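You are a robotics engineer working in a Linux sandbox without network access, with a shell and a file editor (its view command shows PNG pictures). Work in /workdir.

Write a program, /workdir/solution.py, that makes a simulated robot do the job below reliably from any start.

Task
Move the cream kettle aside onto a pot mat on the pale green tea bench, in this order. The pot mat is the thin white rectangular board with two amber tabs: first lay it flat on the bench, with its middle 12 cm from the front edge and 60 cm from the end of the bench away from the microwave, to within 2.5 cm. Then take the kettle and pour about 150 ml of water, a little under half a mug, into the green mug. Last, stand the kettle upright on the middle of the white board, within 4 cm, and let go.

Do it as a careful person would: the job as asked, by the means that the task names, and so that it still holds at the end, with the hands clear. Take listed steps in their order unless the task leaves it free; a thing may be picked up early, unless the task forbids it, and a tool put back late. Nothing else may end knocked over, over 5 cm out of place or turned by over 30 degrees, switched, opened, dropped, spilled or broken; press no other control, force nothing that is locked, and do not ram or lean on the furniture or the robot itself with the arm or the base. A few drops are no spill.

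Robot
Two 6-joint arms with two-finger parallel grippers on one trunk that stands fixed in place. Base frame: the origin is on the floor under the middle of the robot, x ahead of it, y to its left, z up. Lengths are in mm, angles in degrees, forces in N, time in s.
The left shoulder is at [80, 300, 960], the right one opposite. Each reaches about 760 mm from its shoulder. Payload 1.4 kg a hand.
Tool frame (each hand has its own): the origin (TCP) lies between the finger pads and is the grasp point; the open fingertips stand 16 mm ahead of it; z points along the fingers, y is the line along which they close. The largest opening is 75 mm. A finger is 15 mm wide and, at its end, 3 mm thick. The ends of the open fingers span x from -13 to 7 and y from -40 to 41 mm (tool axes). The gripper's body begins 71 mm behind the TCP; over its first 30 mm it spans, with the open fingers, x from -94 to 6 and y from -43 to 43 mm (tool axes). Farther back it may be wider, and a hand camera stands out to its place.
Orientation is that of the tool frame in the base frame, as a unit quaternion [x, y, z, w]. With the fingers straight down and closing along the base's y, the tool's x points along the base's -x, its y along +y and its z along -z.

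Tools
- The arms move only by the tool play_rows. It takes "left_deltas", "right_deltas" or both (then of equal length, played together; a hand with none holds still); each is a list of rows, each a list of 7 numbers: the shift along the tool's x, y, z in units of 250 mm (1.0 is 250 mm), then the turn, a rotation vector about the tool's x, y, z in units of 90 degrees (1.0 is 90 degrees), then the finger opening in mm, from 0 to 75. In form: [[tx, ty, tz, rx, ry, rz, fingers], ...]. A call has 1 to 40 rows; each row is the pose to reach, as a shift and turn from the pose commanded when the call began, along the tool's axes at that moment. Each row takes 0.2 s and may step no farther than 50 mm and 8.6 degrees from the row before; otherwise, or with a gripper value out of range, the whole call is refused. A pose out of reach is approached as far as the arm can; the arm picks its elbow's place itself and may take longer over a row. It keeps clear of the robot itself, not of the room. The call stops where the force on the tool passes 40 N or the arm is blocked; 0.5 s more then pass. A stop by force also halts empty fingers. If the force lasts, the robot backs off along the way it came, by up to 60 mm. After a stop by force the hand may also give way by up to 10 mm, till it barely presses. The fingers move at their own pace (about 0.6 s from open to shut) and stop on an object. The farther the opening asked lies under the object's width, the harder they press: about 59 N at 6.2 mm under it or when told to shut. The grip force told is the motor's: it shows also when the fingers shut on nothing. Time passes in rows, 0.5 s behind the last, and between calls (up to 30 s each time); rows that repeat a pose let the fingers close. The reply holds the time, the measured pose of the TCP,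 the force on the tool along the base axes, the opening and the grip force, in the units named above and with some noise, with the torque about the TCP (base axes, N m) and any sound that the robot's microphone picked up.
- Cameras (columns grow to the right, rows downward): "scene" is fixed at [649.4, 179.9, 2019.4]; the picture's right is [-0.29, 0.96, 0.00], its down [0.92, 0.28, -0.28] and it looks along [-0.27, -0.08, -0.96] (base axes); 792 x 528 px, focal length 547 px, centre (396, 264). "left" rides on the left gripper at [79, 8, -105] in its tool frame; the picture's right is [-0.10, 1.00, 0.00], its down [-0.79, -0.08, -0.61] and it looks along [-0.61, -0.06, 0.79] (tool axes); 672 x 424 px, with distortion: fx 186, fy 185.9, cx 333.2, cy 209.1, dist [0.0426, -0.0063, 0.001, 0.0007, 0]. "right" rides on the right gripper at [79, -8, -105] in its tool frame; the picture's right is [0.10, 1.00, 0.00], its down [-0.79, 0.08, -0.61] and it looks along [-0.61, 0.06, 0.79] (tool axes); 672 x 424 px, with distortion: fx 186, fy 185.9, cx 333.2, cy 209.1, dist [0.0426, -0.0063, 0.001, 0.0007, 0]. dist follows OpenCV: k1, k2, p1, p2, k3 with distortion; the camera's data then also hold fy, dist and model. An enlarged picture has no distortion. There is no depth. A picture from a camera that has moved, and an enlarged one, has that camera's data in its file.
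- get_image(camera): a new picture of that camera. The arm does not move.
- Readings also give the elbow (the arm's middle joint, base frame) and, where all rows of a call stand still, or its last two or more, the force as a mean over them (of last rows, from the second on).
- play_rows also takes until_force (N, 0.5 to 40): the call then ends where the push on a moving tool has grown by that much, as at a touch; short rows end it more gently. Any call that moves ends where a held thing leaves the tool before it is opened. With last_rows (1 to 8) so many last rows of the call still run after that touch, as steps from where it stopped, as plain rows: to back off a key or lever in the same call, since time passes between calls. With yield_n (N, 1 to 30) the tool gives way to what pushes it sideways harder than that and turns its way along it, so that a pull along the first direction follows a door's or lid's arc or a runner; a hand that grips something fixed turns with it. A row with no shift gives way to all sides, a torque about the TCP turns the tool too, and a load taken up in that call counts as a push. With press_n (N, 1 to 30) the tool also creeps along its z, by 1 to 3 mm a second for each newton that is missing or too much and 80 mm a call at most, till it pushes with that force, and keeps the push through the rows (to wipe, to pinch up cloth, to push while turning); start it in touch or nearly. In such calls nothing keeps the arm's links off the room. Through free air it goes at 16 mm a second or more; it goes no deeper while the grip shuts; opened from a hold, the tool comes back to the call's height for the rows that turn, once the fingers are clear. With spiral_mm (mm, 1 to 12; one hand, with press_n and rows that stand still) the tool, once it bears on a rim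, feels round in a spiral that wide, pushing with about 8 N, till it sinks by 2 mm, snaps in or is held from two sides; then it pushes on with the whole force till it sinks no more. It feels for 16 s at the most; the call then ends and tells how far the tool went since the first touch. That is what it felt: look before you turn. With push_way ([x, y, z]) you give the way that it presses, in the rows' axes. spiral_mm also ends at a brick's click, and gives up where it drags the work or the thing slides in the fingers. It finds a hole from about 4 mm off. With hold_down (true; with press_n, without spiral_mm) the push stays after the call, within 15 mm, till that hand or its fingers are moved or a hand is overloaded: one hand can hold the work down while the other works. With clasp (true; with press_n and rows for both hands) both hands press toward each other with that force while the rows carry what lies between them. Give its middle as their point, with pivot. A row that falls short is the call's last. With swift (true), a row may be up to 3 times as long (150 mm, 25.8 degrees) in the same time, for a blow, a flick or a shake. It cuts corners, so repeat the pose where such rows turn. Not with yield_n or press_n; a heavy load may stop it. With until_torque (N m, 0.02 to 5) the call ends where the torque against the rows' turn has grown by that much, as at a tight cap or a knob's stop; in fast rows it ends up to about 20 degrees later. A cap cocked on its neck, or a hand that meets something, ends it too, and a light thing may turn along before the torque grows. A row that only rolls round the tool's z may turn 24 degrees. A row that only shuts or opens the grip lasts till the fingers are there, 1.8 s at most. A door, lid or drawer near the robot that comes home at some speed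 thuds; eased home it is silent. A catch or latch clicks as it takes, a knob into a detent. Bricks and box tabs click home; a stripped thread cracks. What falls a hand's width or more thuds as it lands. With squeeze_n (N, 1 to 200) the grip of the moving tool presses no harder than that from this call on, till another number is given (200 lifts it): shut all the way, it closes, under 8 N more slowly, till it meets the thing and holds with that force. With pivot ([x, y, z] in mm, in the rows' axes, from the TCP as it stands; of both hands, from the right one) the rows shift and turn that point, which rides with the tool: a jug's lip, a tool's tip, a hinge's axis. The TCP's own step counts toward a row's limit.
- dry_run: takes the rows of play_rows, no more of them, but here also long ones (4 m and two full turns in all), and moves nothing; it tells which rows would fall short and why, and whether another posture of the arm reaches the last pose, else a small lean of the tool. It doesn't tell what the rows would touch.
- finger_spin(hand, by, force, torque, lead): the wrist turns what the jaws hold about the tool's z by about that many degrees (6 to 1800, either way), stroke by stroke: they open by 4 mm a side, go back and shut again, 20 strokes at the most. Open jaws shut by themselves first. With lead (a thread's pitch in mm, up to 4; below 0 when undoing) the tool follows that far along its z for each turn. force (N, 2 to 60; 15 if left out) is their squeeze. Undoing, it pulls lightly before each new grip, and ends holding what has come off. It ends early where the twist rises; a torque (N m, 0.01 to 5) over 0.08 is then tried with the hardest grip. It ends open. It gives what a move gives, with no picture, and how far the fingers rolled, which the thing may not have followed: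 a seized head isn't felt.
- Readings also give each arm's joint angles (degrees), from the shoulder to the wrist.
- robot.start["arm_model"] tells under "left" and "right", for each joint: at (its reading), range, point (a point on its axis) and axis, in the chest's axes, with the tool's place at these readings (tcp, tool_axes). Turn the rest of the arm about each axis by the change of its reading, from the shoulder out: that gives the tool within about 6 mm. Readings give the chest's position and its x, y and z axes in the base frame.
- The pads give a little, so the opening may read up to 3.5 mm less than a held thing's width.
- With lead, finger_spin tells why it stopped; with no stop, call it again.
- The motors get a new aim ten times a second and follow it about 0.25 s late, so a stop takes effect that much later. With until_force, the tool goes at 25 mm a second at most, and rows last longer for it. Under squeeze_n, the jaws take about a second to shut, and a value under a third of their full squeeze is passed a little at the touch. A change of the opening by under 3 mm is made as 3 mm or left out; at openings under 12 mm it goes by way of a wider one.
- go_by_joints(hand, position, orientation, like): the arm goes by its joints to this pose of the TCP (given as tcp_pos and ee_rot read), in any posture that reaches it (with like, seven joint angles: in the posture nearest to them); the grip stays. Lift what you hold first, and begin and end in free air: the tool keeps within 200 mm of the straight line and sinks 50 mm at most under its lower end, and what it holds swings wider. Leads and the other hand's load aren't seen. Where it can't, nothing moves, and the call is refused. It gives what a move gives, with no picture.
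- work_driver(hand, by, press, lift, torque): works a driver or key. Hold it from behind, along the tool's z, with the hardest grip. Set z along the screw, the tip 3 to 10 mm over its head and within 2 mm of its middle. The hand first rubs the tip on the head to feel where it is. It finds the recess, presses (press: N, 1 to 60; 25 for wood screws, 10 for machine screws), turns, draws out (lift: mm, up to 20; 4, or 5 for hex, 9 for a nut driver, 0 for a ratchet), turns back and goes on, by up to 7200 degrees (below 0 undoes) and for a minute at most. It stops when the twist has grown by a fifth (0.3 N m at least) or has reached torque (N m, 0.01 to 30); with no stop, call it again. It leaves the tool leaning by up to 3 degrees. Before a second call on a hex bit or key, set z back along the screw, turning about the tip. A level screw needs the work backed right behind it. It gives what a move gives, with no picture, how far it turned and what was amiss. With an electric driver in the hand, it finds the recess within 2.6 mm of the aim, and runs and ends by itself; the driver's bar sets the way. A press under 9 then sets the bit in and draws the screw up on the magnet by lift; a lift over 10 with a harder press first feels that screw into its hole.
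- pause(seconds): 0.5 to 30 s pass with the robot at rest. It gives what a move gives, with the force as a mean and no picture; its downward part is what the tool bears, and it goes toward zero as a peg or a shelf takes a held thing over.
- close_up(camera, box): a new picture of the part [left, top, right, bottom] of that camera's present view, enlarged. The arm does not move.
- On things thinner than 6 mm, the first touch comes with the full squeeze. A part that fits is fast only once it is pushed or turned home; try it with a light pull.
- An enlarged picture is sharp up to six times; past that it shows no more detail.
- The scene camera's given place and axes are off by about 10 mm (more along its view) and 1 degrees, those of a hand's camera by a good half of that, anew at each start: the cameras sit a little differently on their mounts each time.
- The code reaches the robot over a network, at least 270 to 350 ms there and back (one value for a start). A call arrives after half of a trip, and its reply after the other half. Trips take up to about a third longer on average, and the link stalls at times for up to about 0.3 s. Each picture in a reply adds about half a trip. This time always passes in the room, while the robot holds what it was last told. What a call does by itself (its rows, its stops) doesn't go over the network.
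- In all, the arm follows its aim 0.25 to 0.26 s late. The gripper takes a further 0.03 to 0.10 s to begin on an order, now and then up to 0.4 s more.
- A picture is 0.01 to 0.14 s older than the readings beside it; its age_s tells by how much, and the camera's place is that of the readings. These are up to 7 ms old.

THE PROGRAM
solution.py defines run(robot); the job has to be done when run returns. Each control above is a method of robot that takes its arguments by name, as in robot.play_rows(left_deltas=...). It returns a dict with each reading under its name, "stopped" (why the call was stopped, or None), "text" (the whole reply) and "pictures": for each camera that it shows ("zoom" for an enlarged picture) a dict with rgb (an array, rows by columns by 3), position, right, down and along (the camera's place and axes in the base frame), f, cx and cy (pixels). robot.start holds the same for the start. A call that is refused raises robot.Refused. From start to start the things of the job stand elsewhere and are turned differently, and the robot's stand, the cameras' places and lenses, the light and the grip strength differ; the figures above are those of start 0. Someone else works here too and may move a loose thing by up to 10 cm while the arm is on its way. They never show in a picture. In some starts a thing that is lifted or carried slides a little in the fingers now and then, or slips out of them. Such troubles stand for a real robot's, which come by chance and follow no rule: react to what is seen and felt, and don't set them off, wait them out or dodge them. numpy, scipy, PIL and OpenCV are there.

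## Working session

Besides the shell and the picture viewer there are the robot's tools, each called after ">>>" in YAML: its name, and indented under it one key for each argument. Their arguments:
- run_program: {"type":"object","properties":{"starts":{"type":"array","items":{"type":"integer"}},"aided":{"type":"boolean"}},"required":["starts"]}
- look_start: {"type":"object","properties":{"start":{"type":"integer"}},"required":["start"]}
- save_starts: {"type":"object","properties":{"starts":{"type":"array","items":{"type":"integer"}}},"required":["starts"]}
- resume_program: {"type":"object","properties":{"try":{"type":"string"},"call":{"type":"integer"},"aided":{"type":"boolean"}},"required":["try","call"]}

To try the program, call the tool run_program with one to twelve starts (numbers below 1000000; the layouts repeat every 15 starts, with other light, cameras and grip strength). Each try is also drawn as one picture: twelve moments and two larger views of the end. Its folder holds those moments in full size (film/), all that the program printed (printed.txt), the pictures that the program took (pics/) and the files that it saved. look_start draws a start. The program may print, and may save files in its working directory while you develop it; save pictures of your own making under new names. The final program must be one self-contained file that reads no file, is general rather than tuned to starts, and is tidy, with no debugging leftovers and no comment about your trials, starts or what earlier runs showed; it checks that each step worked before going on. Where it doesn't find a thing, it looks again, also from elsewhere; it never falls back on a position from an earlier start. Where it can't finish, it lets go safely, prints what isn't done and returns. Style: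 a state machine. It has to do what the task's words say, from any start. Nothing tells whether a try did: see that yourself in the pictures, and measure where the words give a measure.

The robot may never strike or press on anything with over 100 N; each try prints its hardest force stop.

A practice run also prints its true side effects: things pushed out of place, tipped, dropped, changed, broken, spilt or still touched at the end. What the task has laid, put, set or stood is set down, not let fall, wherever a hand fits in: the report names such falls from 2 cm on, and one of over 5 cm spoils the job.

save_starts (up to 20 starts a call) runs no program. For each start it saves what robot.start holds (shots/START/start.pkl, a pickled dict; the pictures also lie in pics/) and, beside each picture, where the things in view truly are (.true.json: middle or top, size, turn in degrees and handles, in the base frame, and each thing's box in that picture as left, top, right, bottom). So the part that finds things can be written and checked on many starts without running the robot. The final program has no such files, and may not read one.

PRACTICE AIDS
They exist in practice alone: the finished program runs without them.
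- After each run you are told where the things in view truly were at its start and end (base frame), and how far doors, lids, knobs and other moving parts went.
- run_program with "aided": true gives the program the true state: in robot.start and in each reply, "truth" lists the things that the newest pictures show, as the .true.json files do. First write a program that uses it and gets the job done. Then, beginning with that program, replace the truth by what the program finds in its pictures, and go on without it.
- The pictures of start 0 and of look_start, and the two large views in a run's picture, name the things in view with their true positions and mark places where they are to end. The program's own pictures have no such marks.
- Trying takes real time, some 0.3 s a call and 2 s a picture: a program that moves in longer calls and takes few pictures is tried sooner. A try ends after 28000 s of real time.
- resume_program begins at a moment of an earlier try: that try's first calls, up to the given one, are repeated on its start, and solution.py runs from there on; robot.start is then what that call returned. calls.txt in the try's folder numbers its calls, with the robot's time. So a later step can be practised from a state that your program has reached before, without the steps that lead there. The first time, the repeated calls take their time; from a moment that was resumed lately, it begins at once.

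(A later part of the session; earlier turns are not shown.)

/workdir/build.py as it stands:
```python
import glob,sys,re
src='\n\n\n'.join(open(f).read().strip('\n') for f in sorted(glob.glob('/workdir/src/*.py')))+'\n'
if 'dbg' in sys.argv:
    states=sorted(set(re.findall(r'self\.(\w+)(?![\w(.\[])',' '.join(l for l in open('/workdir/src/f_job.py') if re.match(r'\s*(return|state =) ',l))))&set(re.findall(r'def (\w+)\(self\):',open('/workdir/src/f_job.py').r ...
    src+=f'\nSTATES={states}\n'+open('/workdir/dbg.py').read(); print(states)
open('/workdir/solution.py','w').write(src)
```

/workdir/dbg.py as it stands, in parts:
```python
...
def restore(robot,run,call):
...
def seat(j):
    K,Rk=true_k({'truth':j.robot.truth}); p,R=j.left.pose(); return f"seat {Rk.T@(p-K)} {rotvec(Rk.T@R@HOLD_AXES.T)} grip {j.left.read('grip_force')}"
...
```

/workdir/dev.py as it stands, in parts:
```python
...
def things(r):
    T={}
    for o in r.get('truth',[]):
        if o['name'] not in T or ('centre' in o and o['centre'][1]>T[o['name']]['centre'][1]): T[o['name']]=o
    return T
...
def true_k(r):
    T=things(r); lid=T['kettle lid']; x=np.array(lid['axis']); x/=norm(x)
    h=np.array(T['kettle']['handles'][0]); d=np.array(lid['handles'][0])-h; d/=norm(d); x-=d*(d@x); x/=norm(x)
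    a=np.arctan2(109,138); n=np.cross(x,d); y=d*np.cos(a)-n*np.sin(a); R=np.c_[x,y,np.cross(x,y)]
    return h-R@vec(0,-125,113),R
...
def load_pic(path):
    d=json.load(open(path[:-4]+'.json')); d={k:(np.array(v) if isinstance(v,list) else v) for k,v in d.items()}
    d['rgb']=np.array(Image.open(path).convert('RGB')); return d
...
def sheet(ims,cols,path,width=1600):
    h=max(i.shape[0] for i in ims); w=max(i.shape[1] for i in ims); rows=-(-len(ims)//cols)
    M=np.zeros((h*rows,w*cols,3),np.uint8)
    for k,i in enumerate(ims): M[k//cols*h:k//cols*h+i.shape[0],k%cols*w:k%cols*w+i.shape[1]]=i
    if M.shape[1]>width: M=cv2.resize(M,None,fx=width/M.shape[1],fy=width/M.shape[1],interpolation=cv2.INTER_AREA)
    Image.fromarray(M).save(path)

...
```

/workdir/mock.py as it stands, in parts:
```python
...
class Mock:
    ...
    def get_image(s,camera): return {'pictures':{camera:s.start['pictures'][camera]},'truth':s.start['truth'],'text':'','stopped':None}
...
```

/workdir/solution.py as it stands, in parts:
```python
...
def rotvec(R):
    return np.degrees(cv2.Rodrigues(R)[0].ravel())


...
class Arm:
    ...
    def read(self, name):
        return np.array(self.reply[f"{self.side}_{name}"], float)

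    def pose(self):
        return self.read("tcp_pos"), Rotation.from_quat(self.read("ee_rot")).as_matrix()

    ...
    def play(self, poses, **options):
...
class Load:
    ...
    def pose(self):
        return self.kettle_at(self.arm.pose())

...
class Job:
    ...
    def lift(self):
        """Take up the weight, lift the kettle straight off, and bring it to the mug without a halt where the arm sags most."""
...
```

```bash
cd /workdir; python3 build.py dbg; sed -n 80,140p dbg.py; cat dev.py | head -60
```

```text
['aim', 'approach', 'bring_back', 'check', 'find_kettle', 'find_load', 'find_mug', 'gauge', 'give_up', 'grip', 'hover', 'lift', 'line_up', 'pour', 'recover', 'set_down', 'slide_mat', 'survey']
        try: return f(self)
        except Exception as e:
            if not isinstance(e,Trouble): traceback.print_exc(file=sys.stdout)
            raise
        finally:
            print(f"{self.robot.n} {self.robot.t} [{name}]",facts(self,name),*FINDS); FINDS.clear()
    g.__name__=name; setattr(Job,name,g)
for n in STATES: wrap(n)
def run(robot):
    j=Job(Spy(robot)); j.run()
    print('\n'*2+' '*1500)
    print('END',j.robot.t,'level',j.level,'peak',round(j.peak,1),'todo',j.to_do,{k:v for k,v in j.visits.items() if v>1})
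import glob,os
np_print=None
for f in sorted(glob.glob('/workdir/src/[a-y]_*.py')): exec(compile(open(f).read(),f,'exec'))
np.set_printoptions(precision=1,suppress=True,linewidth=200)
def things(r):
    T={}
    for o in r.get('truth',[]):
        if o['name'] not in T or ('centre' in o and o['centre'][1]>T[o['name']]['centre'][1]): T[o['name']]=o
    return T
def show(a,tag=''):
    p,R=a.pose(); r=a.reply
    extra=[l for l in r['text'].split('\n') if not l.startswith(('left_','right_','chest','time_s','left joints','right joints'))]
    print(f"[{tag}] t={r['time_s']} p={p} err={p-a.aim[0]} dR={rotvec(R@a.aim[1].T)} F={a.read('force')} gap={a.read('finger_gap')} lead={norm(p-a.command[0]):.0f} q={a.joints()} dq={a.joints()-a.q} trim={a.trim} {extra or ''}")
def kt(r):
    T=things(r); k=T.get('kettle')
    if k: print('      kettle',k['centre'],'yaw',k['yaw'],'tilt',k['tilt'],'h',k['handles'][0],'lid',T.get('kettle lid',{}).get('centre'),T.get('kettle lid',{}).get('handles'),T.get('kettle lid',{}).get('axis'))
def true_mug(T):
    m=T['mug']; c=np.array(m['centre'])-19*heading(m['yaw']); c[2]=995; return c
SP=vec(0,78,194)
def true_k(r):
    T=things(r); lid=T['kettle lid']; x=np.array(lid['axis']); x/=norm(x)
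    h=np.array(T['kettle']['handles'][0]); d=np.array(lid['handles'][0])-h; d/=norm(d); x-=d*(d@x); x/=norm(x)
    a=np.arctan2(109,138); n=np.cross(x,d); y=d*np.cos(a)-n*np.sin(a); R=np.c_[x,y,np.cross(x,y)]
    return h-R@vec(0,-125,113),R
import sys
def quiet_end():
    print('\n'*3+' '*1500)
def ticket(name):
    for i in range(1000):
        try: os.mkdir(f'/workdir/tmp/ticket_{name}_{i}'); return i
        except FileExistsError: pass
def extra(r): return [l[:200] for l in r['text'].split('\n') if not l.startswith(('left_','right_','chest','time_s','left joints','right joints'))] or ''
import json
from PIL import Image
def load_pic(path):
    d=json.load(open(path[:-4]+'.json')); d={k:(np.array(v) if isinstance(v,list) else v) for k,v in d.items()}
    d['rgb']=np.array(Image.open(path).convert('RGB')); return d
def draw(view,items,zoom=1,box=None):
    im=np.clip(np.exp(view.tone)-15,0,255).astype(np.uint8); im=np.clip(im*(1.0 if im.mean()>110 else 120/im.mean()),0,255).astype(np.uint8)
    o=np.zeros(2)
    if box is not None:
        box=np.clip(np.array(box).astype(int),0,[*view.size,*view.size]); im=im[box[1]:box[3],box[0]:box[2]]; o=box[:2]
    im=np.ascontiguousarray(cv2.resize(im,None,fx=zoom,fy=zoom,interpolation=cv2.INTER_CUBIC))
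    for t in items:
        if t is None: continue
        if isinstance(t,Marks):
            px=view.project(t.thing.world(t.points)); col=[(0,255,0) if a>.5 else (255,0,0) for a in t.agreement()]
        else: px=view.trace(t)[1]; col=[(255,255,0)]*len(px)
        for p,c in zip(px,col): cv2.circle(im,tuple(np.round(((p-o+.5)*zoom-.5)*8).astype(int)),10,c,-1,cv2.LINE_AA,3)
    return im
def sheet(ims,cols,path,width=1600):
    h=max(i.shape[0] for i in ims); w=max(i.shape[1] for i in ims); rows=-(-len(ims)//cols)
    M=np.zeros((h*rows,w*cols,3),np.uint8)
    for k,i in enumerate(ims): M[k//cols*h:k//cols*h+i.shape[0],k%cols*w:k%cols*w+i.shape[1]]=i
    if M.shape[1]>width: M=cv2.resize(M,None,fx=width/M.shape[1],fy=width/M.shape[1],interpolation=cv2.INTER_AREA)
    Image.fromarray(M).save(path)

Arm.lead=lambda self,q,weight: norm(self.chain(q-self.sag(q,weight))[0][0]-self.chain(q)[0][0])
```

>>> run_program:
  starts: [102,105,106,108]
  aided: true

```text
start 102: the program ran to its end; ended at 122 s after 44 calls; force stops 0; side effects: none; picture: runs/053_start102/film.png
truly, at the start (base frame, mm): place mat blank middle [383.0, -130.0, 902.0], turned -90.0 degrees; tea bench top [608.0, 100.0, 900.0], turned -90.0 degrees; kettle middle [688.0, 87.0, 1014.0], turned -90.0 degrees; mug middle [425.0, 200.0, 947.0], turned 108.0 degrees; microwave timer dial middle [438.0, 417.0, 997.0], turned to 0.0 degrees (shut 0.0, open 300.0); teaspoon middle [370.0, -458.0, 907.0], turned -90.0 degrees; microwave power dial middle [438.0, 417.0, 1094.0], turned to 180.0 degrees (shut 0.0, open 180.0); kitchen scale tare button middle [442.0, -493.0, 919.0], slid to -0.0 (shut 0.0, open 2.0); kitchen scale middle [528.0, -438.0, 909.0], turned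 -90.0 degrees; tea bench first drawer middle [511.0, 430.0, 797.0], slid to 0.0 (shut 0.0, open 320.0); microwave door middle [466.0, 646.0, 1041.0], turned to 0.0 degrees (shut 0.0, open 100.0); kettle switch middle [591.0, 63.0, 938.0], turned to 0.0 degrees (shut 0.0, open 14.0); tea bench second drawer middle [511.0, -230.0, 797.0], slid to 0.0 (shut 0.0, open 320.0); toaster browning dial middle [540.0, -168.0, 938.0], turned to 100.0 degrees (shut 0.0, open 250.0); kettle lid middle [689.0, 115.0, 1115.0], turned to -0.0 degrees (shut 0.0, open 82.0); kettle base middle [688.0, 118.0, 911.0], turned -90.0 degrees
truly, at the end (base frame, mm): place mat blank middle [450.0, -40.0, 902.0], turned -90.0 degrees; tea bench top [608.0, 100.0, 900.0], turned -90.0 degrees; kettle middle [658.0, 126.0, 1014.0], turned 152.0 degrees; mug middle [425.0, 200.0, 947.0], turned 108.0 degrees; teaspoon middle [370.0, -458.0, 907.0], turned -90.0 degrees; kitchen scale tare button middle [442.0, -493.0, 919.0], slid to -0.0 (shut 0.0, open 2.0); kitchen scale middle [528.0, -438.0, 909.0], turned -90.0 degrees; kettle lid middle [682.0, 112.0, 1115.0], turned to -0.0 degrees (shut 0.0, open 82.0); toaster browning dial middle [540.0, -168.0, 938.0], turned to 100.0 degrees (shut 0.0, open 250.0); tea bench second drawer middle [511.0, -230.0, 797.0], slid to 0.0 (shut 0.0, open 320.0); microwave power dial middle [438.0, 417.0, 1094.0], turned to 180.0 degrees (shut 0.0, open 180.0)
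truly, parts that move: microwave timer dial turns from 0 (shut) to 300 (open) degrees: 0 at the start, 0 to 0 on the way, 0 at the end; microwave power dial turns from 0 (shut) to 180 (open) degrees: 180 at the start, 180 to 180 on the way, 180 at the end; kitchen scale tare button slides from 0 (shut) to 2 (open) mm: -0 at the start, -0 to -0 on the way, -0 at the end; tea bench first drawer slides from 0 (shut) to 320 (open) mm: 0 at the start, 0 to 0 on the way, 0 at the end; microwave door turns from 0 (shut) to 100 (open) degrees: 0 at the start, 0 to 0 on the way, 0 at the end; kettle switch turns from 0 (shut) to 14 (open) degrees: 0 at the start, 0 to 0 on the way, 0 at the end; tea bench second drawer slides from 0 (shut) to 320 (open) mm: 0 at the start, 0 to 0 on the way, 0 at the end; toaster browning dial turns from 0 (shut) to 250 (open) degrees: 100 at the start, 100 to 100 on the way, 100 at the end
 103.5] gap 21.1 seat [  12.3 -124.3  103.5] [-8.1 -0.2 -2.4] grip 59.3 trk [-1.4 -3.  -4.5] lead 14 gap 21.1 Kettle@l30:0.61/47
   >> 31 80.3 ['stopped in row 19 (left hand): the held thing left the tool; the commanded pose is now the measured one']
31 80.3 [lift] lip true [246.7 235.  114.8] est [ 22.2 191.5 426.8] tilt 0.1 rot err [ 18.7 -22.8  97. ] seat [120.2 -59.8 437.3] [ 13.4 -29.1  92.4] grip 46.3 trk [0. 0. 0.] lead 0 gap 0.0
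Step 'lift' failed: the kettle slipped out.
34 87.0 [recover] 
44 121.5 [find_kettle] K [685.2 111.2 915.9] est-true [ 3.5 -5.  -7.3] [ -4.1   9.1 120.8] tcp-in-K [ 125.2 -191.9  476.8] gap 52.1 Kettle@s35:0.39/184! Kettle@l36:--! Kettle@r38:0.38/110! Kettle@r40:0.39/148! Kettle@r42:0.38/56! Kettle@s44:0.39/184!
Step 'find_kettle' failed: the kettle was not found.
44 121.5 [give_up] 
Not done: pour the water; stand the kettle on the mat.


                                                                                                                                                                                                                                                                                                                                                                                                                                                                                                                                                                                                                                                                                                                                                                                                                                                                                                                                                                                                                                                                                                                                                                                                                                                                                                                                                                                                                                                                                                                                                            
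END 121.5 level 0.0 peak 0 todo ['pour the water', 'stand the kettle on the mat'] {'survey': 2, 'find_kettle': 2}

start 105: the program ran to its end; ended at 328 s after 131 calls; force stops 0; side effects: none; picture: runs/053_start105/film.png
truly, at the start (base frame, mm): place mat blank middle [381.0, -196.0, 902.0], turned -90.0 degrees; tea bench top [608.0, 200.0, 900.0], turned -90.0 degrees; kettle middle [688.0, 187.0, 1014.0], turned -90.0 degrees; mug middle [435.0, 381.0, 947.0], turned 84.0 degrees; teaspoon middle [343.0, -420.0, 907.0], turned -90.0 degrees; kitchen scale tare button middle [415.0, -455.0, 919.0], slid to -0.0 (shut 0.0, open 2.0); microwave timer dial middle [438.0, 517.0, 997.0], turned to 0.0 degrees (shut 0.0, open 300.0); microwave power dial middle [438.0, 517.0, 1094.0], turned to 180.0 degrees (shut 0.0, open 180.0); kitchen scale middle [501.0, -400.0, 909.0], turned -90.0 degrees; kettle switch middle [591.0, 163.0, 938.0], turned to 0.0 degrees (shut 0.0, open 14.0); tea bench first drawer middle [511.0, 530.0, 797.0], slid to 0.0 (shut 0.0, open 320.0); kettle lid middle [689.0, 215.0, 1115.0], turned to -0.0 degrees (shut 0.0, open 82.0); kettle base middle [688.0, 218.0, 911.0], turned -90.0 degrees; toaster browning dial middle [513.0, -130.0, 938.0], turned to 100.0 degrees (shut 0.0, open 250.0); toaster cancel button middle [516.0, -70.0, 938.0], slid to -0.0 (shut 0.0, open 2.0)
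truly, at the end (base frame, mm): place mat blank middle [457.0, 55.0, 902.0], turned -90.0 degrees; tea bench top [608.0, 200.0, 900.0], turned -90.0 degrees; kettle middle [445.0, 23.0, 1002.0], turned -102.0 degrees; mug middle [435.0, 381.0, 947.0], turned 84.0 degrees; kettle switch middle [345.0, 20.0, 926.0], turned to 0.0 degrees (shut 0.0, open 14.0); kettle lid middle [451.0, 50.0, 1103.0], turned to -0.0 degrees (shut 0.0, open 82.0); teaspoon middle [343.0, -420.0, 907.0], turned -90.0 degrees; kitchen scale tare button middle [415.0, -455.0, 919.0], slid to -0.0 (shut 0.0, open 2.0); toaster cancel button middle [516.0, -70.0, 938.0], slid to -0.0 (shut 0.0, open 2.0); toaster browning dial middle [513.0, -130.0, 938.0], turned to 100.0 degrees (shut 0.0, open 250.0); kitchen scale middle [501.0, -400.0, 909.0], turned -90.0 degrees; toaster lever middle [622.0, -100.0, 1026.0], slid to -0.0 (shut 0.0, open 76.0); tea bench second drawer middle [511.0, -130.0, 797.0], slid to 0.0 (shut 0.0, open 320.0); toaster middle [653.0, -100.0, 995.0], turned -90.0 degrees
truly, parts that move: kitchen scale tare button slides from 0 (shut) to 2 (open) mm: -0 at the start, -0 to -0 on the way, -0 at the end; microwave timer dial turns from 0 (shut) to 300 (open) degrees: 0 at the start, 0 to 0 on the way, 0 at the end; microwave power dial turns from 0 (shut) to 180 (open) degrees: 180 at the start, 180 to 180 on the way, 180 at the end; kettle switch turns from 0 (shut) to 14 (open) degrees: 0 at the start, 0 to 0 on the way, 0 at the end; tea bench first drawer slides from 0 (shut) to 320 (open) mm: 0 at the start, 0 to 0 on the way, 0 at the end; kettle lid turns from 0 (shut) to 82 (open) degrees: -0 at the start, -0 to -0 on the way, -0 at the end; toaster browning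 dial turns from 0 (shut) to 250 (open) degrees: 100 at the start, 100 to 100 on the way, 100 at the end; toaster cancel button slides from 0 (shut) to 2 (open) mm: -0 at the start, -0 to -0 on the way, -0 at the end
19:0.68/83 Mug@r120:0.61/83 Kettle@s119:0.65/111 Kettle@r120:0.66/91
121 291.8 [gauge] level 45.0 Mug@r121:0.68/65 W 45.0:0.137 seen 4.0
124 304.9 [bring_back] K [248.1 221.9 993.7] tilt 50.5 est-true [-12.9 -10.1   2.4] [ 0.5  0.2 -0.4] seat [  19.2 -131.6  113.7] [-1.3 -8.2  1.6] grip 59.2 trk [0.3 0.8 2.7] lead 33 gap 19.6 Mat@s124:0.79/122 Mat@s124:0.79/122
126 313.8 [hover] K [409.4  75.3 962.6] tilt 6.2 est-true [-17.   -3.9   2.1] [-0.   0.6 -0.3] seat [  22.8 -124.5  120.4] [ -4.7 -11.1   2.6] grip 58.8 trk [-4.5 -0.9 -6.1] lead 46 gap 19.6 Kettle@s126:0.68/131 Mat@s126:0.67/73 Mat@s126:0.67/73
130 327.4 [set_down] 
131 327.4 [check] mat true [7. 5.] yaw -90.0 kettle-mat [-5.8 -1.8  2. ] tilt 0.0 Kettle@s131:0.67/174 Mat@s131:0.45/73! Mat@s131:0.45/73!
All done.


                                                                                                                                                                                                                                                                                                                                                                                                                                                                                                                                                                                                                                                                                                                                                                                                                                                                                                                                                                                                                                                                                                                                                                                                                                                                                                                                                                                                                                                        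                                                                                                    
END 327.4 level 45.0 peak 82.1 todo [] {'survey': 3, 'slide_mat': 2, 'find_kettle': 2, 'approach': 2, 'grip': 2, 'lift': 2, 'line_up': 2, 'aim': 14, 'gauge': 8, 'pour': 7, 'bring_back': 2, 'hover': 2, 'set_down': 2}

start 106: the program ran to its end; ended at 201 s after 78 calls; force stops 0; side effects: none; picture: runs/053_start106/film.png
truly, at the start (base frame, mm): place mat blank middle [446.0, -35.0, 902.0], turned -90.0 degrees; tea bench top [608.0, 250.0, 900.0], turned -90.0 degrees; kettle middle [688.0, 237.0, 1014.0], turned -90.0 degrees; mug middle [474.0, 459.0, 947.0], turned 50.0 degrees; teaspoon middle [370.0, -340.0, 907.0], turned -90.0 degrees; kitchen scale tare button middle [442.0, -375.0, 919.0], slid to -0.0 (shut 0.0, open 2.0); microwave timer dial middle [438.0, 566.0, 997.0], turned to 0.0 degrees (shut 0.0, open 300.0); microwave power dial middle [438.0, 566.0, 1094.0], turned to 180.0 degrees (shut 0.0, open 180.0); kettle switch middle [591.0, 213.0, 938.0], turned to 0.0 degrees (shut 0.0, open 14.0); kitchen scale middle [528.0, -320.0, 909.0], turned -90.0 degrees; toaster cancel button middle [543.0, 10.0, 938.0], slid to -0.0 (shut 0.0, open 2.0); kettle lid middle [689.0, 265.0, 1115.0], turned to -0.0 degrees (shut 0.0, open 82.0); kettle base middle [688.0, 268.0, 911.0], turned -90.0 degrees; tea bench first drawer middle [511.0, 580.0, 797.0], slid to 0.0 (shut 0.0, open 320.0); toaster browning dial middle [540.0, -50.0, 938.0], turned to 100.0 degrees (shut 0.0, open 250.0)
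truly, at the end (base frame, mm): place mat blank middle [457.0, 99.0, 902.0], turned -91.0 degrees; tea bench top [608.0, 250.0, 900.0], turned -90.0 degrees; kettle middle [451.0, 73.0, 1002.0], turned -97.0 degrees; mug middle [474.0, 459.0, 947.0], turned 51.0 degrees; kettle switch middle [352.0, 61.0, 926.0], turned to 0.0 degrees (shut 0.0, open 14.0); kettle lid middle [454.0, 101.0, 1103.0], turned to -0.0 degrees (shut 0.0, open 82.0); teaspoon middle [370.0, -340.0, 907.0], turned -90.0 degrees; toaster cancel button middle [543.0, 10.0, 938.0], slid to -0.0 (shut 0.0, open 2.0); kitchen scale tare button middle [442.0, -375.0, 919.0], slid to -0.0 (shut 0.0, open 2.0); tea bench second drawer middle [511.0, -80.0, 797.0], slid to 0.0 (shut 0.0, open 320.0); toaster lever middle [649.0, -20.0, 1026.0], slid to -0.0 (shut 0.0, open 76.0); kitchen scale middle [528.0, -320.0, 909.0], turned -90.0 degrees; toaster middle [680.0, -20.0, 995.0], turned -90.0 degrees
truly, parts that move: kitchen scale tare button slides from 0 (shut) to 2 (open) mm: -0 at the start, -0 to -0 on the way, -0 at the end; microwave timer dial turns from 0 (shut) to 300 (open) degrees: 0 at the start, 0 to 0 on the way, 0 at the end; microwave power dial turns from 0 (shut) to 180 (open) degrees: 180 at the start, 180 to 180 on the way, 180 at the end; kettle switch turns from 0 (shut) to 14 (open) degrees: 0 at the start, 0 to 0 on the way, 0 at the end; toaster cancel button slides from 0 (shut) to 2 (open) mm: -0 at the start, -0 to -0 on the way, -0 at the end; kettle lid turns from 0 (shut) to 82 (open) degrees: -0 at the start, -0 to -0 on the way, -0 at the end; tea bench first drawer slides from 0 (shut) to 320 (open) mm: 0 at the start, 0 to 0 on the way, 0 at the end; toaster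 browning dial turns from 0 (shut) to 250 (open) degrees: 100 at the start, 100 to 100 on the way, 100 at the end
ead 36 gap 20.7 peak 82.3
67 164.2 [aim] mug err [-8.2 -9.8] lip true [-61.7 -26.8  74.3] est [-60.7 -26.8  78.4] tilt 49.8 rot err [ 0.5 -0.   0.5] Mug@s66:0.62/62 Mug@r67:0.57/82 Kettle@s66:0.74/127 Kettle@r67:0.61/64
68 164.2 [gauge] level 45.5 Mug@r68:0.65/82 W 45.5:0.128 seen 4.0
71 178.1 [bring_back] K [ 310.7  263.9 1002.7] tilt 50.1 est-true [-5.9 -9.1  3.4] [0.9 0.  0.4] seat [  19.5 -123.9  101.4] [ 3.4 -0.8 -4.2] grip 54.3 trk [-4.2 -3.5 10.1] lead 36 gap 20.7 Mat@s71:0.82/122 Mat@s71:0.82/122
73 186.9 [hover] K [416.8 113.4 959.2] tilt 2.7 est-true [-5.2 -1.3 14.2] [ 0.2 -0.1  0.9] seat [  23.4 -125.3  104.9] [ 3.3 -2.4 -2.7] grip 53.8 trk [-2.   2.3 -1.3] lead 51 gap 20.3 Kettle@s73:0.70/95 Mat@s73:0.77/75 Mat@s73:0.77/75
77 200.5 [set_down] 
78 200.5 [check] mat true [ 7. -1.] yaw -91.0 kettle-mat [-3.1  5.2  2. ] tilt 0.2 Kettle@s78:0.61/114 Mat@s78:0.67/70 Mat@s78:0.67/70
All done.


                                                                                                                                                                                                                                                                                                                                                                                                                                                                                                                                                                                                                                                                                                                                                                                                                                                                                                                                                                                                                                                                                                                                                                                                                                                                                                                                                                                                                             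                                                                                                                               
END 200.5 level 45.5 peak 82.1 todo [] {'survey': 2, 'aim': 8, 'gauge': 7, 'pour': 6}

start 108: the program ran to its end; ended at 158 s after 68 calls; force stops 0; side effects: none; picture: runs/053_start108/film.png
truly, at the start (base frame, mm): place mat blank middle [436.0, -195.0, 902.0], turned -90.0 degrees; tea bench top [608.0, 100.0, 900.0], turned -90.0 degrees; kettle middle [688.0, 87.0, 1014.0], turned -90.0 degrees; mug middle [488.0, 242.0, 947.0], turned -6.0 degrees; microwave timer dial middle [438.0, 417.0, 997.0], turned to 0.0 degrees (shut 0.0, open 300.0); teaspoon middle [370.0, -461.0, 907.0], turned -90.0 degrees; microwave power dial middle [438.0, 417.0, 1094.0], turned to 180.0 degrees (shut 0.0, open 180.0); kitchen scale tare button middle [442.0, -496.0, 919.0], slid to -0.0 (shut 0.0, open 2.0); kitchen scale middle [528.0, -441.0, 909.0], turned -90.0 degrees; tea bench first drawer middle [511.0, 430.0, 797.0], slid to 0.0 (shut 0.0, open 320.0); microwave door middle [466.0, 646.0, 1041.0], turned to 0.0 degrees (shut 0.0, open 100.0); kettle switch middle [591.0, 63.0, 938.0], turned to 0.0 degrees (shut 0.0, open 14.0); kitchen door lever middle [-31.0, 563.0, 1021.0], turned to -0.0 degrees (shut 0.0, open 40.0); tea bench second drawer middle [511.0, -230.0, 797.0], slid to 0.0 (shut 0.0, open 320.0); toaster browning dial middle [540.0, -171.0, 938.0], turned to 100.0 degrees (shut 0.0, open 250.0); kettle lid middle [689.0, 115.0, 1115.0], turned to -0.0 degrees (shut 0.0, open 82.0)
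truly, at the end (base frame, mm): place mat blank middle [451.0, -47.0, 902.0], turned -91.0 degrees; tea bench top [608.0, 100.0, 900.0], turned -90.0 degrees; kettle middle [719.0, 81.0, 1020.0], turned -56.0 degrees; mug middle [488.0, 242.0, 947.0], turned -6.0 degrees; kettle lid middle [699.0, 109.0, 1119.0], turned to -0.0 degrees (shut 0.0, open 82.0); toaster lever middle [665.0, -129.0, 1026.0], slid to -0.0 (shut 0.0, open 76.0); kettle switch middle [656.0, 4.0, 944.0], turned to 0.0 degrees (shut 0.0, open 14.0); toaster middle [695.0, -132.0, 995.0], turned -97.0 degrees; teaspoon middle [370.0, -461.0, 907.0], turned -90.0 degrees; kettle base middle [690.0, 118.0, 911.0], turned -89.0 degrees; kitchen scale tare button middle [442.0, -496.0, 919.0], slid to -0.0 (shut 0.0, open 2.0); toaster browning dial middle [552.0, -145.0, 938.0], turned to 100.0 degrees (shut 0.0, open 250.0); kitchen scale middle [528.0, -441.0, 909.0], turned -90.0 degrees; mug middle [768.0, -301.0, 947.0], turned 30.0 degrees; tea bench second drawer middle [511.0, -230.0, 797.0], slid to 0.0 (shut 0.0, open 320.0)
truly, parts that move: microwave timer dial turns from 0 (shut) to 300 (open) degrees: 0 at the start, 0 to 0 on the way, 0 at the end; microwave power dial turns from 0 (shut) to 180 (open) degrees: 180 at the start, 180 to 180 on the way, 180 at the end; kitchen scale tare button slides from 0 (shut) to 2 (open) mm: -0 at the start, -0 to -0 on the way, -0 at the end; tea bench first drawer slides from 0 (shut) to 320 (open) mm: 0 at the start, 0 to 0 on the way, 0 at the end; microwave door turns from 0 (shut) to 100 (open) degrees: 0 at the start, 0 to 0 on the way, 0 at the end; kettle switch turns from 0 (shut) to 14 (open) degrees: 0 at the start, 0 to 0 on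 the way, 0 at the end; kitchen door lever turns from 0 (shut) to 40 (open) degrees: -0 at the start, -0 to -0 on the way, -0 at the end; tea bench second drawer slides from 0 (shut) to 320 (open) mm: 0 at the start, 0 to 0 on the way, 0 at the end
4:0.76/126
Step 'approach' failed: the left arm was stopped.
58 140.4 [recover] 
60 146.5 [find_kettle] K [701.1  96.8 920.9] est-true [ 6.5 -8.5  5.3] [3.  1.6 0. ] tcp-in-K [-171.4  -71.   159.6] gap 51.9 Kettle@s59:0.73/217
   >> 63 151.7 ['stopped in row 1 (left hand): the arm was blocked (hand on something outside); the commanded pose is now the measured one']
   >> 67 157.1 ['stopped in row 1 (left hand): the arm was blocked (hand on something outside); the commanded pose is now the measured one']
68 157.1 [approach] K [705.6 103.8 920.2] est-true [ 4.9  1.8 -5.1] [1.9 3.8 1.5] tcp-in-K [ -31.6 -114.   163.2] gap 51.9 Kettle@l61:0.56/138 Kettle@l64:0.77/92 Kettle@l68:0.68/62
Step 'approach' failed: the left arm does not reach [ 778.   10. 1040.].
68 157.1 [give_up] 
Not done: pour the water; stand the kettle on the mat.


                                                                                                                                                                                                                                                                                                                                                                                                                                                                                                                                                                                                                                                                                                                                                                                                                                                                                                                                                                                                                                                                                                                                                                                                                                                                                                                                                               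                                                                                                                                                                                             
END 157.1 level 0.0 peak 0 todo ['pour the water', 'stand the kettle on the mat'] {'survey': 3, 'slide_mat': 2, 'find_kettle': 4, 'approach': 4, 'recover': 2}
```

```bash
cd /workdir; for s in 102 108; do echo == $s; grep -v '^ *$' runs/053_start$s/printed.txt | cut -c1-330 | sed -n '4,30p'; done; for s in 105 106; do echo == $s; grep -E "\[(approach|grip|lift|line_up|bring_back|pour)\]" runs/053_start$s/printed.txt | cut -c1-260; done
```

```text
== 102
17 48.8 [find_mug] mug err [-12.8  -2.7] Mug@s17:0.54/83
19 59.5 [find_kettle] K [688. 118. 916.] est-true [-12.1  -1.4   7.5] [-0.   0.  -0.2] tcp-in-K [-187.5  -88.5  158.7] gap 52.1 Kettle@s18:0.64/183
28 71.9 [approach] K [690.7 115.8 915.9] est-true [ -2.1 -12.6  -5.4] [-8.1 -1.4 -1.5] tcp-in-K [  14.1 -116.9  105.4] gap 52.1 Kettle@l20:0.75/150 Kettle@l22:0.79/135 Kettle@l24:0.73/111
30 74.0 [grip] K [690.7 118.8 915.9] est-true [ -2.  -12.6  -7.3] [-8.2  0.7  0.1] tcp-in-K [  12.3 -124.3  103.5] gap 21.1 seat [  12.3 -124.3  103.5] [-8.1 -0.2 -2.4] grip 59.3 trk [-1.4 -3.  -4.5] lead 14 gap 21.1 Kettle@l30:0.61/47
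   >> 31 80.3 ['stopped in row 19 (left hand): the held thing left the tool; the commanded pose is now the measured one']
31 80.3 [lift] lip true [246.7 235.  114.8] est [ 22.2 191.5 426.8] tilt 0.1 rot err [ 18.7 -22.8  97. ] seat [120.2 -59.8 437.3] [ 13.4 -29.1  92.4] grip 46.3 trk [0. 0. 0.] lead 0 gap 0.0
Step 'lift' failed: the kettle slipped out.
34 87.0 [recover] 
44 121.5 [find_kettle] K [685.2 111.2 915.9] est-true [ 3.5 -5.  -7.3] [ -4.1   9.1 120.8] tcp-in-K [ 125.2 -191.9  476.8] gap 52.1 Kettle@s35:0.39/184! Kettle@l36:--! Kettle@r38:0.38/110! Kettle@r40:0.39/148! Kettle@r42:0.38/56! Kettle@s44:0.39/184!
Step 'find_kettle' failed: the kettle was not found.
44 121.5 [give_up] 
Not done: pour the water; stand the kettle on the mat.
END 121.5 level 0.0 peak 0 todo ['pour the water', 'stand the kettle on the mat'] {'survey': 2, 'find_kettle': 2}
== 108
22 58.8 [slide_mat] mat true [1. 3.] yaw -91.0 Mat@s16:0.79/90 Mat@s16:0.79/90
26 75.5 [survey] mat true [1. 3.] yaw -91.0 est [ 5.2 -3.2] Mat@s24:0.82/122 Mat@r25:0.82/120 Bench@r25:0.66/118
27 75.5 [find_mug] mug err [  9.7 -10.9] Mug@s27:0.50/83
29 85.7 [find_kettle] K [688. 118. 916.] est-true [ 7.6 -9.2  7.6] [-0.   0.  -0.2] tcp-in-K [-169.1  -97.5  159.9] gap 52.0 Kettle@s28:0.65/182
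38 97.4 [approach] K [692.2 115.9 916.2] est-true [ 1.   9.  -5.5] [  2.4   2.5 -10.2] tcp-in-K [   5.2 -118.1   83.7] gap 52.0 Kettle@l30:0.77/145 Kettle@l32:0.79/144 Kettle@l34:0.72/106
40 99.6 [grip] K [691.2 119.9 916.2] est-true [12.9  1.7 -0.8] [ 2.3  3.  -0.8] tcp-in-K [   4.3 -126.8   83. ] gap 22.8 seat [   4.3 -126.8   83. ] [  2.    1.9 -10.7] grip 56.1 trk [-0.5 -4.2 -1.8] lead 10 gap 22.8 Kettle@l40:0.66/56
   >> 41 103.9 ['stopped in row 13 (left hand): the held thing left the tool; the commanded pose is now the measured one']
41 103.9 [lift] lip true [172.9  89.7 115.1] est [122.6 126.1 305.5] tilt 3.4 rot err [ -6.6 -19.4 -31.5] seat [-51.7 -80.3 288.4] [ -2.4 -18.7 -40.9] grip 38.7 trk [0. 0. 0.] lead 0 gap 0.0
Step 'lift' failed: the kettle slipped out.
44 110.3 [recover] 
46 116.9 [find_kettle] K [701.1  96.8 920.9] est-true [ 6.7 -8.6  5.4] [ 3.   1.6 -0. ] tcp-in-K [-154.2  -76.7  165.5] gap 51.9 Kettle@s45:0.74/208
   >> 49 122.1 ['stopped in row 2 (left hand): the arm was blocked (hand on something outside); the commanded pose is now the measured one']
51 124.4 [approach] K [701.1  96.8 920.9] est-true [ -7.9  10.1 -13.7] [4.2 4.  2.3] tcp-in-K [-120.1  -59.   187.3] gap 52.0 Kettle@l47:0.74/106 Kettle@l50:0.42/78!
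53 130.2 [find_kettle] K [701.1  96.8 920.9] est-true [ 6.7 -7.7  5.6] [ 3.   1.6 -0.2] tcp-in-K [-135.7  -80.   166.7] gap 51.9 Kettle@s52:0.71/183
   >> 55 134.0 ['stopped in row 7 (left hand): the arm was blocked (hand on something outside); the commanded pose is now the measured one']
55 134.0 [approach] K [701.1  96.8 920.9] est-true [ 2.5  3.4 -0.5] [2.9 2.4 2.1] tcp-in-K [ -96.9 -106.5  154.1] gap 51.9 Kettle@l54:0.76/126
Step 'approach' failed: the left arm was stopped.
58 140.4 [recover] 
60 146.5 [find_kettle] K [701.1  96.8 920.9] est-true [ 6.5 -8.5  5.3] [3.  1.6 0. ] tcp-in-K [-171.4  -71.   159.6] gap 51.9 Kettle@s59:0.73/217
   >> 63 151.7 ['stopped in row 1 (left hand): the arm was blocked (hand on something outside); the commanded pose is now the measured one']
   >> 67 157.1 ['stopped in row 1 (left hand): the arm was blocked (hand on something outside); the commanded pose is now the measured one']
68 157.1 [approach] K [705.6 103.8 920.2] est-true [ 4.9  1.8 -5.1] [1.9 3.8 1.5] tcp-in-K [ -31.6 -114.   163.2] gap 51.9 Kettle@l61:0.56/138 Kettle@l64:0.77/92 Kettle@l68:0.68/62
Step 'approach' failed: the left arm does not reach [ 778.   10. 1040.].
68 157.1 [give_up] 
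Not done: pour the water; stand the kettle on the mat.
END 157.1 level 0.0 peak 0 todo ['pour the water', 'stand the kettle on the mat'] {'survey': 3, 'slide_mat': 2, 'find_kettle': 4, 'approach': 4, 'recover': 2}
== 105
33 97.2 [approach] K [690.9 217.2 916.4] est-true [ 2.3 -3.1  2.4] [-3.1 -2.1 -3.2] tcp-in-K [  12.3 -119.7  108.2] gap 52.1 Kettle@l28:0.74/168 Kettle@l30:0.77/137 Kettle@l32:0.73/106
35 99.3 [grip] K [690.9 219.2 916.4] est-true [ 1.7 -3.3  0.5] [-3.6  0.5 -1.7] tcp-in-K [  12.2 -123.5  108.3] gap 20.6 seat [  12.2 -123.5  108.3] [-3.3 -1.7 -3.9] grip 59.3 trk [-1.4 -2.6  1.9] lead 9 gap 20.6 Kettle@l35:0.63/50
36 108.8 [lift] lip true [-73.4 -49.8 127.1] est [-60.4 -30.9 144.8] tilt 53.5 rot err [ 2.4 -0.1 -1.5] seat [  11.5 -132.7  107.7] [-0.6 -1.9 -3.7] grip 58.4 trk [-3.4 -0.9  4.2] lead 39 gap 20.6
41 122.6 [line_up] lip true [-74.  -49.6 126.3] est [-60.2 -30.5 145.3] tilt 53.4 rot err [ 2.5 -0.  -1.7] trk [-3.3 -0.8  4.2] lead 39 gap 20.6 bearing -34 view [  45.6   37.2   31.3   15.6   32.9 -109.5]
49 137.9 [pour] lip true [-55.7 -28.4  57.9] est [-65.9 -25.8  61.9] tilt 51.1 rot err [-0.3 -5.9  3.8] trk [-1.9 -0.9  2.4] lead 34 gap 19.6 peak 67.0
60 155.4 [pour] lip true [-62.3 -25.6  65.3] est [-63.5 -23.1  70.2] tilt 50.1 rot err [ 0.4 -3.5  1.1] trk [-2.1 -1.   5.1] lead 45 gap 19.2 peak 69.4
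65 166.2 [pour] lip true [-65.3 -24.3  65.3] est [-64.6 -22.9  69.7] tilt 49.9 rot err [-0.  -0.1  1.6] trk [-1.9 -0.6  5.1] lead 50 gap 19.2 peak 73.4
70 177.2 [pour] lip true [-62.8 -23.9  68.5] est [-64.5 -22.8  73.7] tilt 49.5 rot err [ 0.1 -6.3  1.1] trk [-2.9 -0.8  7.3] lead 50 gap 18.9 peak 76.5
78 191.4 [pour] lip true [-68.3 -23.8  76.9] est [-65.4 -22.4  79.6] tilt 48.4 rot err [-0.2 -2.8  1. ] trk [-4.5 -0.5 11.1] lead 59 gap 18.9 peak 79.9
82 201.3 [pour] lip true [-66.3 -24.9  86.2] est [-64.9 -22.9  88.3] tilt 48.2 rot err [0.1 0.4 0.3] trk [-7.2 -0.5 17.5] lead 65 gap 18.9 peak 82.8
87 213.7 [bring_back] K [ 256.5  213.  1008.8] tilt 48.5 est-true [-11.  -10.6   3.3] [ 1.  -0.   0.3] seat [  30.1 -135.5  125.1] [ -3.  -22.4  -1.6] grip 59.0 trk [-7.2 -0.5 17.5] lead 65 gap 18.9 Mat@s87:0.79/122 Mat@s87:0.79/122
102 250.5 [approach] K [432.8  99.7 904.2] est-true [-0.1 -5.3 -0.5] [-4.  -0.8 -3.6] tcp-in-K [  12.7 -120.1  104.8] gap 52.1 Kettle@l96:0.77/128 Kettle@l98:0.68/142 Kettle@l100:0.74/105
104 252.8 [grip] K [433.6 102.4 903.8] est-true [ 3.1 -5.2 -0.7] [-3.4 -1.2 -2.9] tcp-in-K [  12.  -125.6  105.5] gap 20.6 seat [  12.  -125.6  105.5] [-3.6 -1.4 -4.3] grip 59.1 trk [-0.1 -2.4  0.9] lead 8 gap 20.6 Kettle@l104:0.62/50
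105 262.3 [lift] lip true [-53.8 -54.7 129.6] est [-60.9 -27.2 150.2] tilt 52.1 rot err [ 2.3 -4.2  1.7] seat [  17.3 -132.   112.3] [-1.3 -5.9  0.2] grip 59.1 trk [-1.9  0.4  5.5] lead 36 gap 19.9
111 277.4 [line_up] lip true [-51.5 -56.3 114.8] est [-57.6 -28.9 136.3] tilt 54.8 rot err [ 2.6 -4.   1.8] trk [ 2.2 -0.1 -0.8] lead 33 gap 19.9 bearing -36 view [  42.6   37.3   31.6   13.7   24.1 -108.6]
118 291.8 [pour] lip true [-61.1 -23.5  62.1] est [-64.7 -21.   66.6] tilt 50.8 rot err [ 0.7 -1.6  1.8] trk [0.3 0.8 2.7] lead 33 gap 19.6 peak 82.1
124 304.9 [bring_back] K [248.1 221.9 993.7] tilt 50.5 est-true [-12.9 -10.1   2.4] [ 0.5  0.2 -0.4] seat [  19.2 -131.6  113.7] [-1.3 -8.2  1.6] grip 59.2 trk [0.3 0.8 2.7] lead 33 gap 19.6 Mat@s124:0.79/122 Mat@s124:0.79/122
== 106
24 68.6 [approach] K [690.9 266.8 915.9] est-true [7.4 8.9 2.1] [ 2.7  0.8 -6.3] tcp-in-K [  15.1 -118.7   94.8] gap 52.1 Kettle@l19:0.71/161 Kettle@l21:0.76/143 Kettle@l23:0.70/118
26 70.8 [grip] K [690.9 269.2 916.4] est-true [8.8 7.1 2.5] [ 2.1  2.  -2.3] tcp-in-K [  15.1 -123.2   94.9] gap 21.5 seat [  15.1 -123.2   94.9] [ 2.7  0.7 -6.9] grip 53.7 trk [-1.6 -3.1  2.2] lead 9 gap 21.5 Kettle@l26:0.61/49
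27 80.3 [lift] lip true [-77.9 -40.3 143.6] est [-57.2 -32.9 146.3] tilt 52.4 rot err [ 1.5  1.  -1.6] seat [  16.  -123.5   96.5] [ 4.3  1.9 -6.2] grip 54.1 trk [-4.6 -3.3  5.1] lead 42 gap 21.3
34 96.8 [line_up] lip true [-81.7 -38.7 136.3] est [-60.1 -32.3 137.7] tilt 53.1 rot err [ 1.1  1.2 -1.7] trk [-1.7 -1.8  0.3] lead 46 gap 21.3 bearing -24 view [  47.7   37.1   36.5   -2.    36.  -109.3]
42 112.0 [pour] lip true [-62.9 -27.3  57.4] est [-63.2 -26.7  62. ] tilt 52.2 rot err [ 0.7 -0.4  0.5] trk [-2.1 -2.1  2.6] lead 39 gap 21.3 peak 67.0
47 122.8 [pour] lip true [-64.2 -28.2  59.7] est [-63.6 -27.7  63.1] tilt 51.8 rot err [0.4 0.3 0.6] trk [-3.5 -2.7  3.5] lead 38 gap 21.3 peak 71.0
52 133.6 [pour] lip true [-63.6 -28.9  60.9] est [-62.6 -27.4  63.7] tilt 51.4 rot err [ 0.2 -0.1  0.6] trk [-3.2 -2.7  3.7] lead 38 gap 21.3 peak 74.8
57 144.3 [pour] lip true [-62.4 -28.8  63.9] est [-63.2 -27.2  66.6] tilt 51.1 rot err [0.3 0.1 0.8] trk [-3.6 -3.2  5. ] lead 37 gap 21.3 peak 78.5
61 154.4 [pour] lip true [-56.6 -29.5  64. ] est [-61.3 -27.7  67.9] tilt 50.8 rot err [ 0.2 -2.2  2.2] trk [-3.8 -4.   5.7] lead 36 gap 20.7 peak 82.0
65 164.2 [pour] lip true [-61.7 -26.8  74.3] est [-62.6 -25.7  76.1] tilt 49.8 rot err [ 0.3 -0.5  0.7] trk [-4.2 -3.5 10.1] lead 36 gap 20.7 peak 82.3
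71 178.1 [bring_back] K [ 310.7  263.9 1002.7] tilt 50.1 est-true [-5.9 -9.1  3.4] [0.9 0.  0.4] seat [  19.5 -123.9  101.4] [ 3.4 -0.8 -4.2] grip 54.3 trk [-4.2 -3.5 10.1] lead 36 gap 20.7 Mat@s71:0.82/122 Mat@s71:0.82/122
```

```bash
cd /workdir; ls runs/053_start108/pics runs/053_start102/pics runs/053_start105/pics| grep -E "left.png|:" | tr '\n' ' '; cat tmp/tail7.py; cat tmp/ed.py; cat tmp/sum.py
```

```text
runs/053_start102/pics: 000_left.png 026_left.png 028_left.png 031_left.png 038_left.png 046_left.png runs/053_start105/pics: 000_left.png 037_left.png 039_left.png 042_left.png 045_left.png 119_left.png 121_left.png 123_left.png 128_left.png runs/053_start108/pics: 000_left.png 039_left.png 041_left.png 044_left.png 051_left.png 061_left.png 064_left.png 069_left.png 077_left.png 081_left.png 085_left.png def run(robot):
    j,name=restore(robot,RUN,CALL)
    first=getattr(j,name); 
    import types
    survey=j.survey
    def go():
        del j.survey; return first
    go.__name__='resume'; j.survey=go; j.run()
    print('\n'*2+' '*1500)
    print('END',j.robot.t,'level',j.level,'peak',round(j.peak,1),'todo',j.to_do,{k:v for k,v in j.visits.items() if v>1})
import re
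def sub(path,a,b,n=1):
    s=open(path).read(); assert s.count(a)>=1,(path,a); open(path,'w').write(s.replace(a,b) if n==0 else s.replace(a,b,n))
def method(path,name,new):
    s=open(path).read(); m=re.search(r'    def '+name+r'\(self.*?(?=\n\n    def |\n\n    # |\n\n\n|\Z)',s,re.S); assert m,name
    open(path,'w').write(s[:m.start()]+new.strip('\n')+s[m.end():])
G,A,V,T,E,J=[f'/workdir/src/{n}.py' for n in('a_geom','b_arm','c_view','d_things','e_eyes','f_job')]
import sys,glob,re
for d in sorted(glob.glob(f'/workdir/runs/{sys.argv[1]}_start*'),key=lambda s:int(s.split('start')[-1])):
    L=open(d+'/printed.txt').read().split('\n'); print('==',d.split('/')[-1])
    for l in L:
        m=re.search(r'\[(grip|lift|bring_back|hover)\].*?(seat .*? grip \S+)',l)
        if m: print('   ',m.group(1),re.sub(r'\s+',' ',m.group(2)))
        elif re.search(r'>>|failed|Traceback|END|\[check\]|find_load\]|recover\]',l): print('   ',re.sub(r'\s+',' ',l)[:210])
    print('    levels',[(a,b) for a,b in zip(re.findall(r'\[pour\].*peak (\S+)','\n'.join(L)),re.findall(r'\[gauge\] level (\S+)','\n'.join(L))[1:])][-5:])
```

```bash
cd /workdir; python3 - <<'E'
from dev import *
ims=[]
for run,fs in (('053_start108',['041','044','051']),('053_start102',['028','031','038']),('053_start105',['039','042','045'])):
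    for f in fs:
        p=load_pic(f'runs/{run}/pics/{f}_left.png')
        im=p['rgb'].astype(float); im=np.clip(255*(im/255)**0.7,0,255).astype(np.uint8)
        ims.append(np.ascontiguousarray(im[:, 90:590]))
sheet(ims,3,'tmp/g1.png',1500)
E
```

```text
(no output)
```

View /workdir/tmp/g1.png

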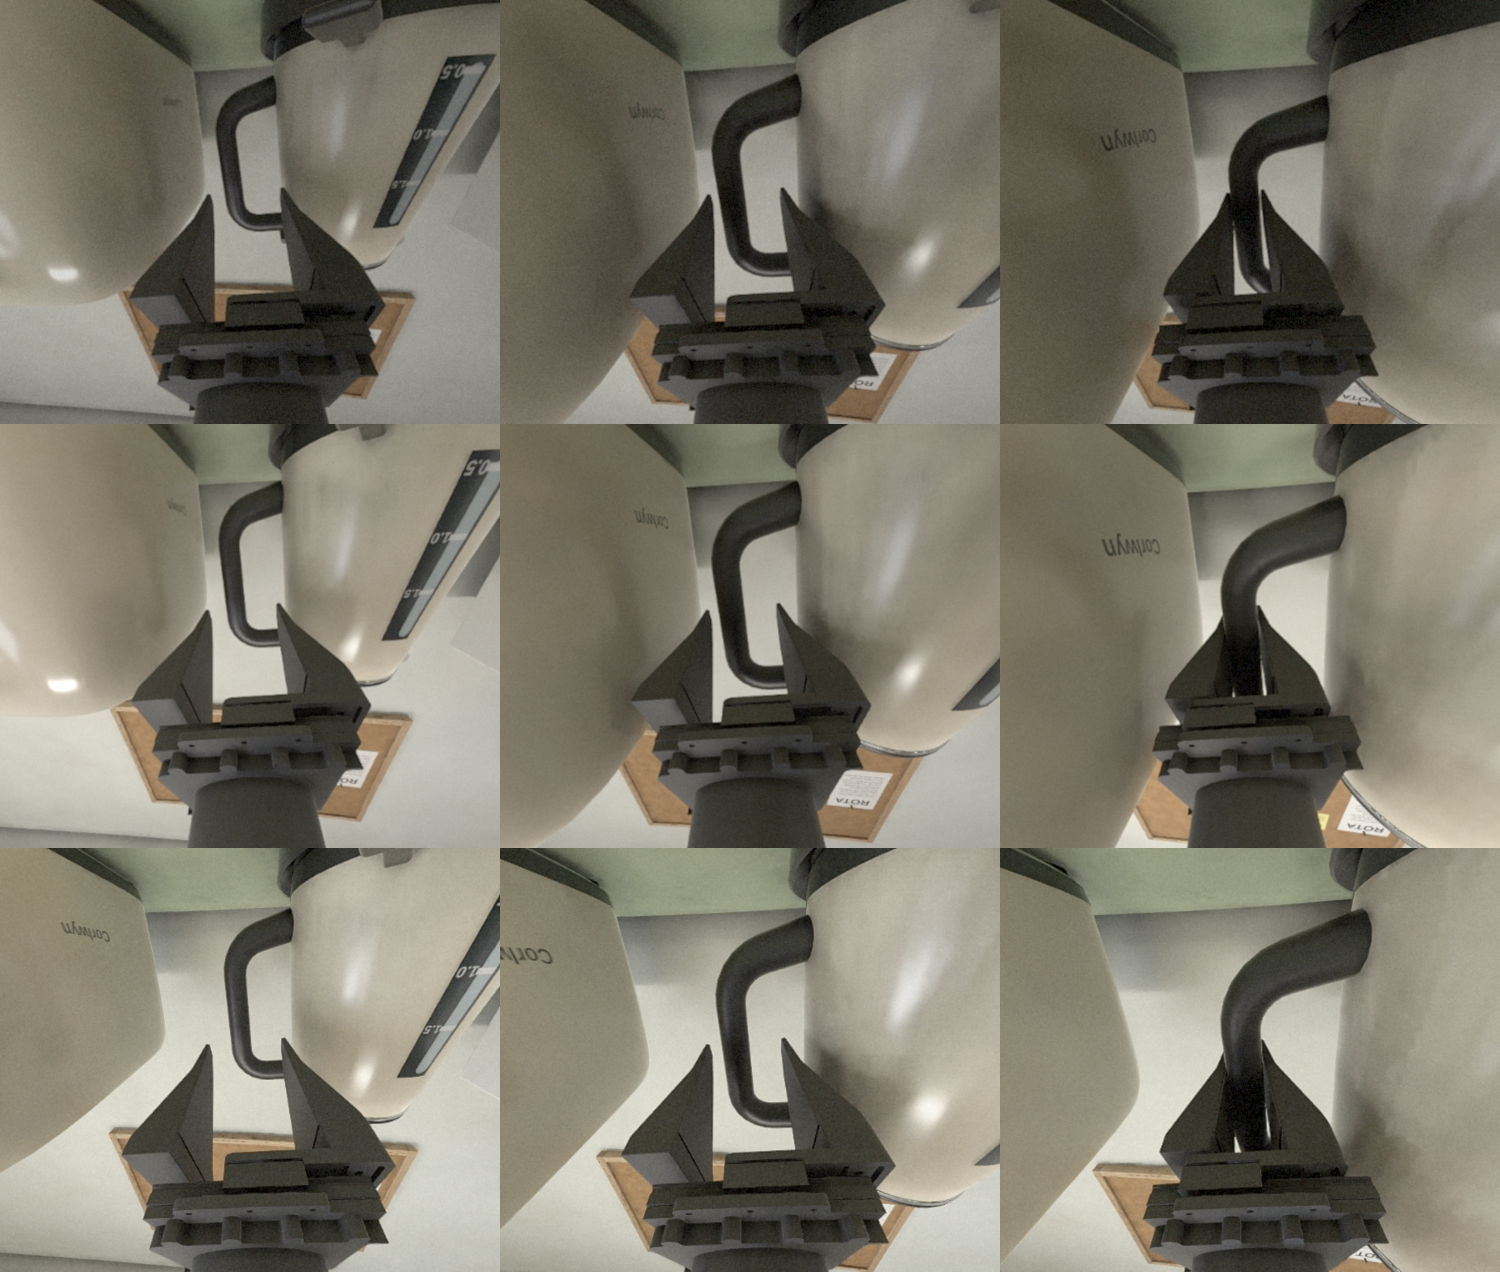

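```bash
cd /workdir; cat > tmp/tail8.py <<'E'
def run(robot):
    j,name=restore(robot,RUN,CALL)
    arm=j.left; play=arm.play; n=[0]
    def slow(poses,**o):
        for i in range(0,min(len(poses),LAST),STEP):
            ok=play(poses[i:i+STEP],**o); n[0]+=len(poses[i:i+STEP])
            j.robot.get_image(camera='left')
            K,Rk=true_k({'truth':j.robot.get_image(camera='scene')['truth']}); T=things({'truth':j.robot.truth})
            print(n[0],'K',K,rotvec(Rk),'tcp',arm.pose()[0],seat(j),'gap',arm.read('finger_gap'),'F',arm.read('force'),T.get('toaster',{}).get('centre'))
            if not ok: break
        raise SystemExit
    arm.play=slow
    try: j.lift()
    except SystemExit: pass
    print('\n'*2+' '*1500)
E
mk(){ python3 build.py dbg >/dev/null; echo "$2" >> solution.py; cat tmp/$1 >> solution.py; }; mk tail8.py "RUN,CALL,STEP,LAST='053_start102',30,2,22"; python3 -c "import solution"
```

```text
(no output)
```

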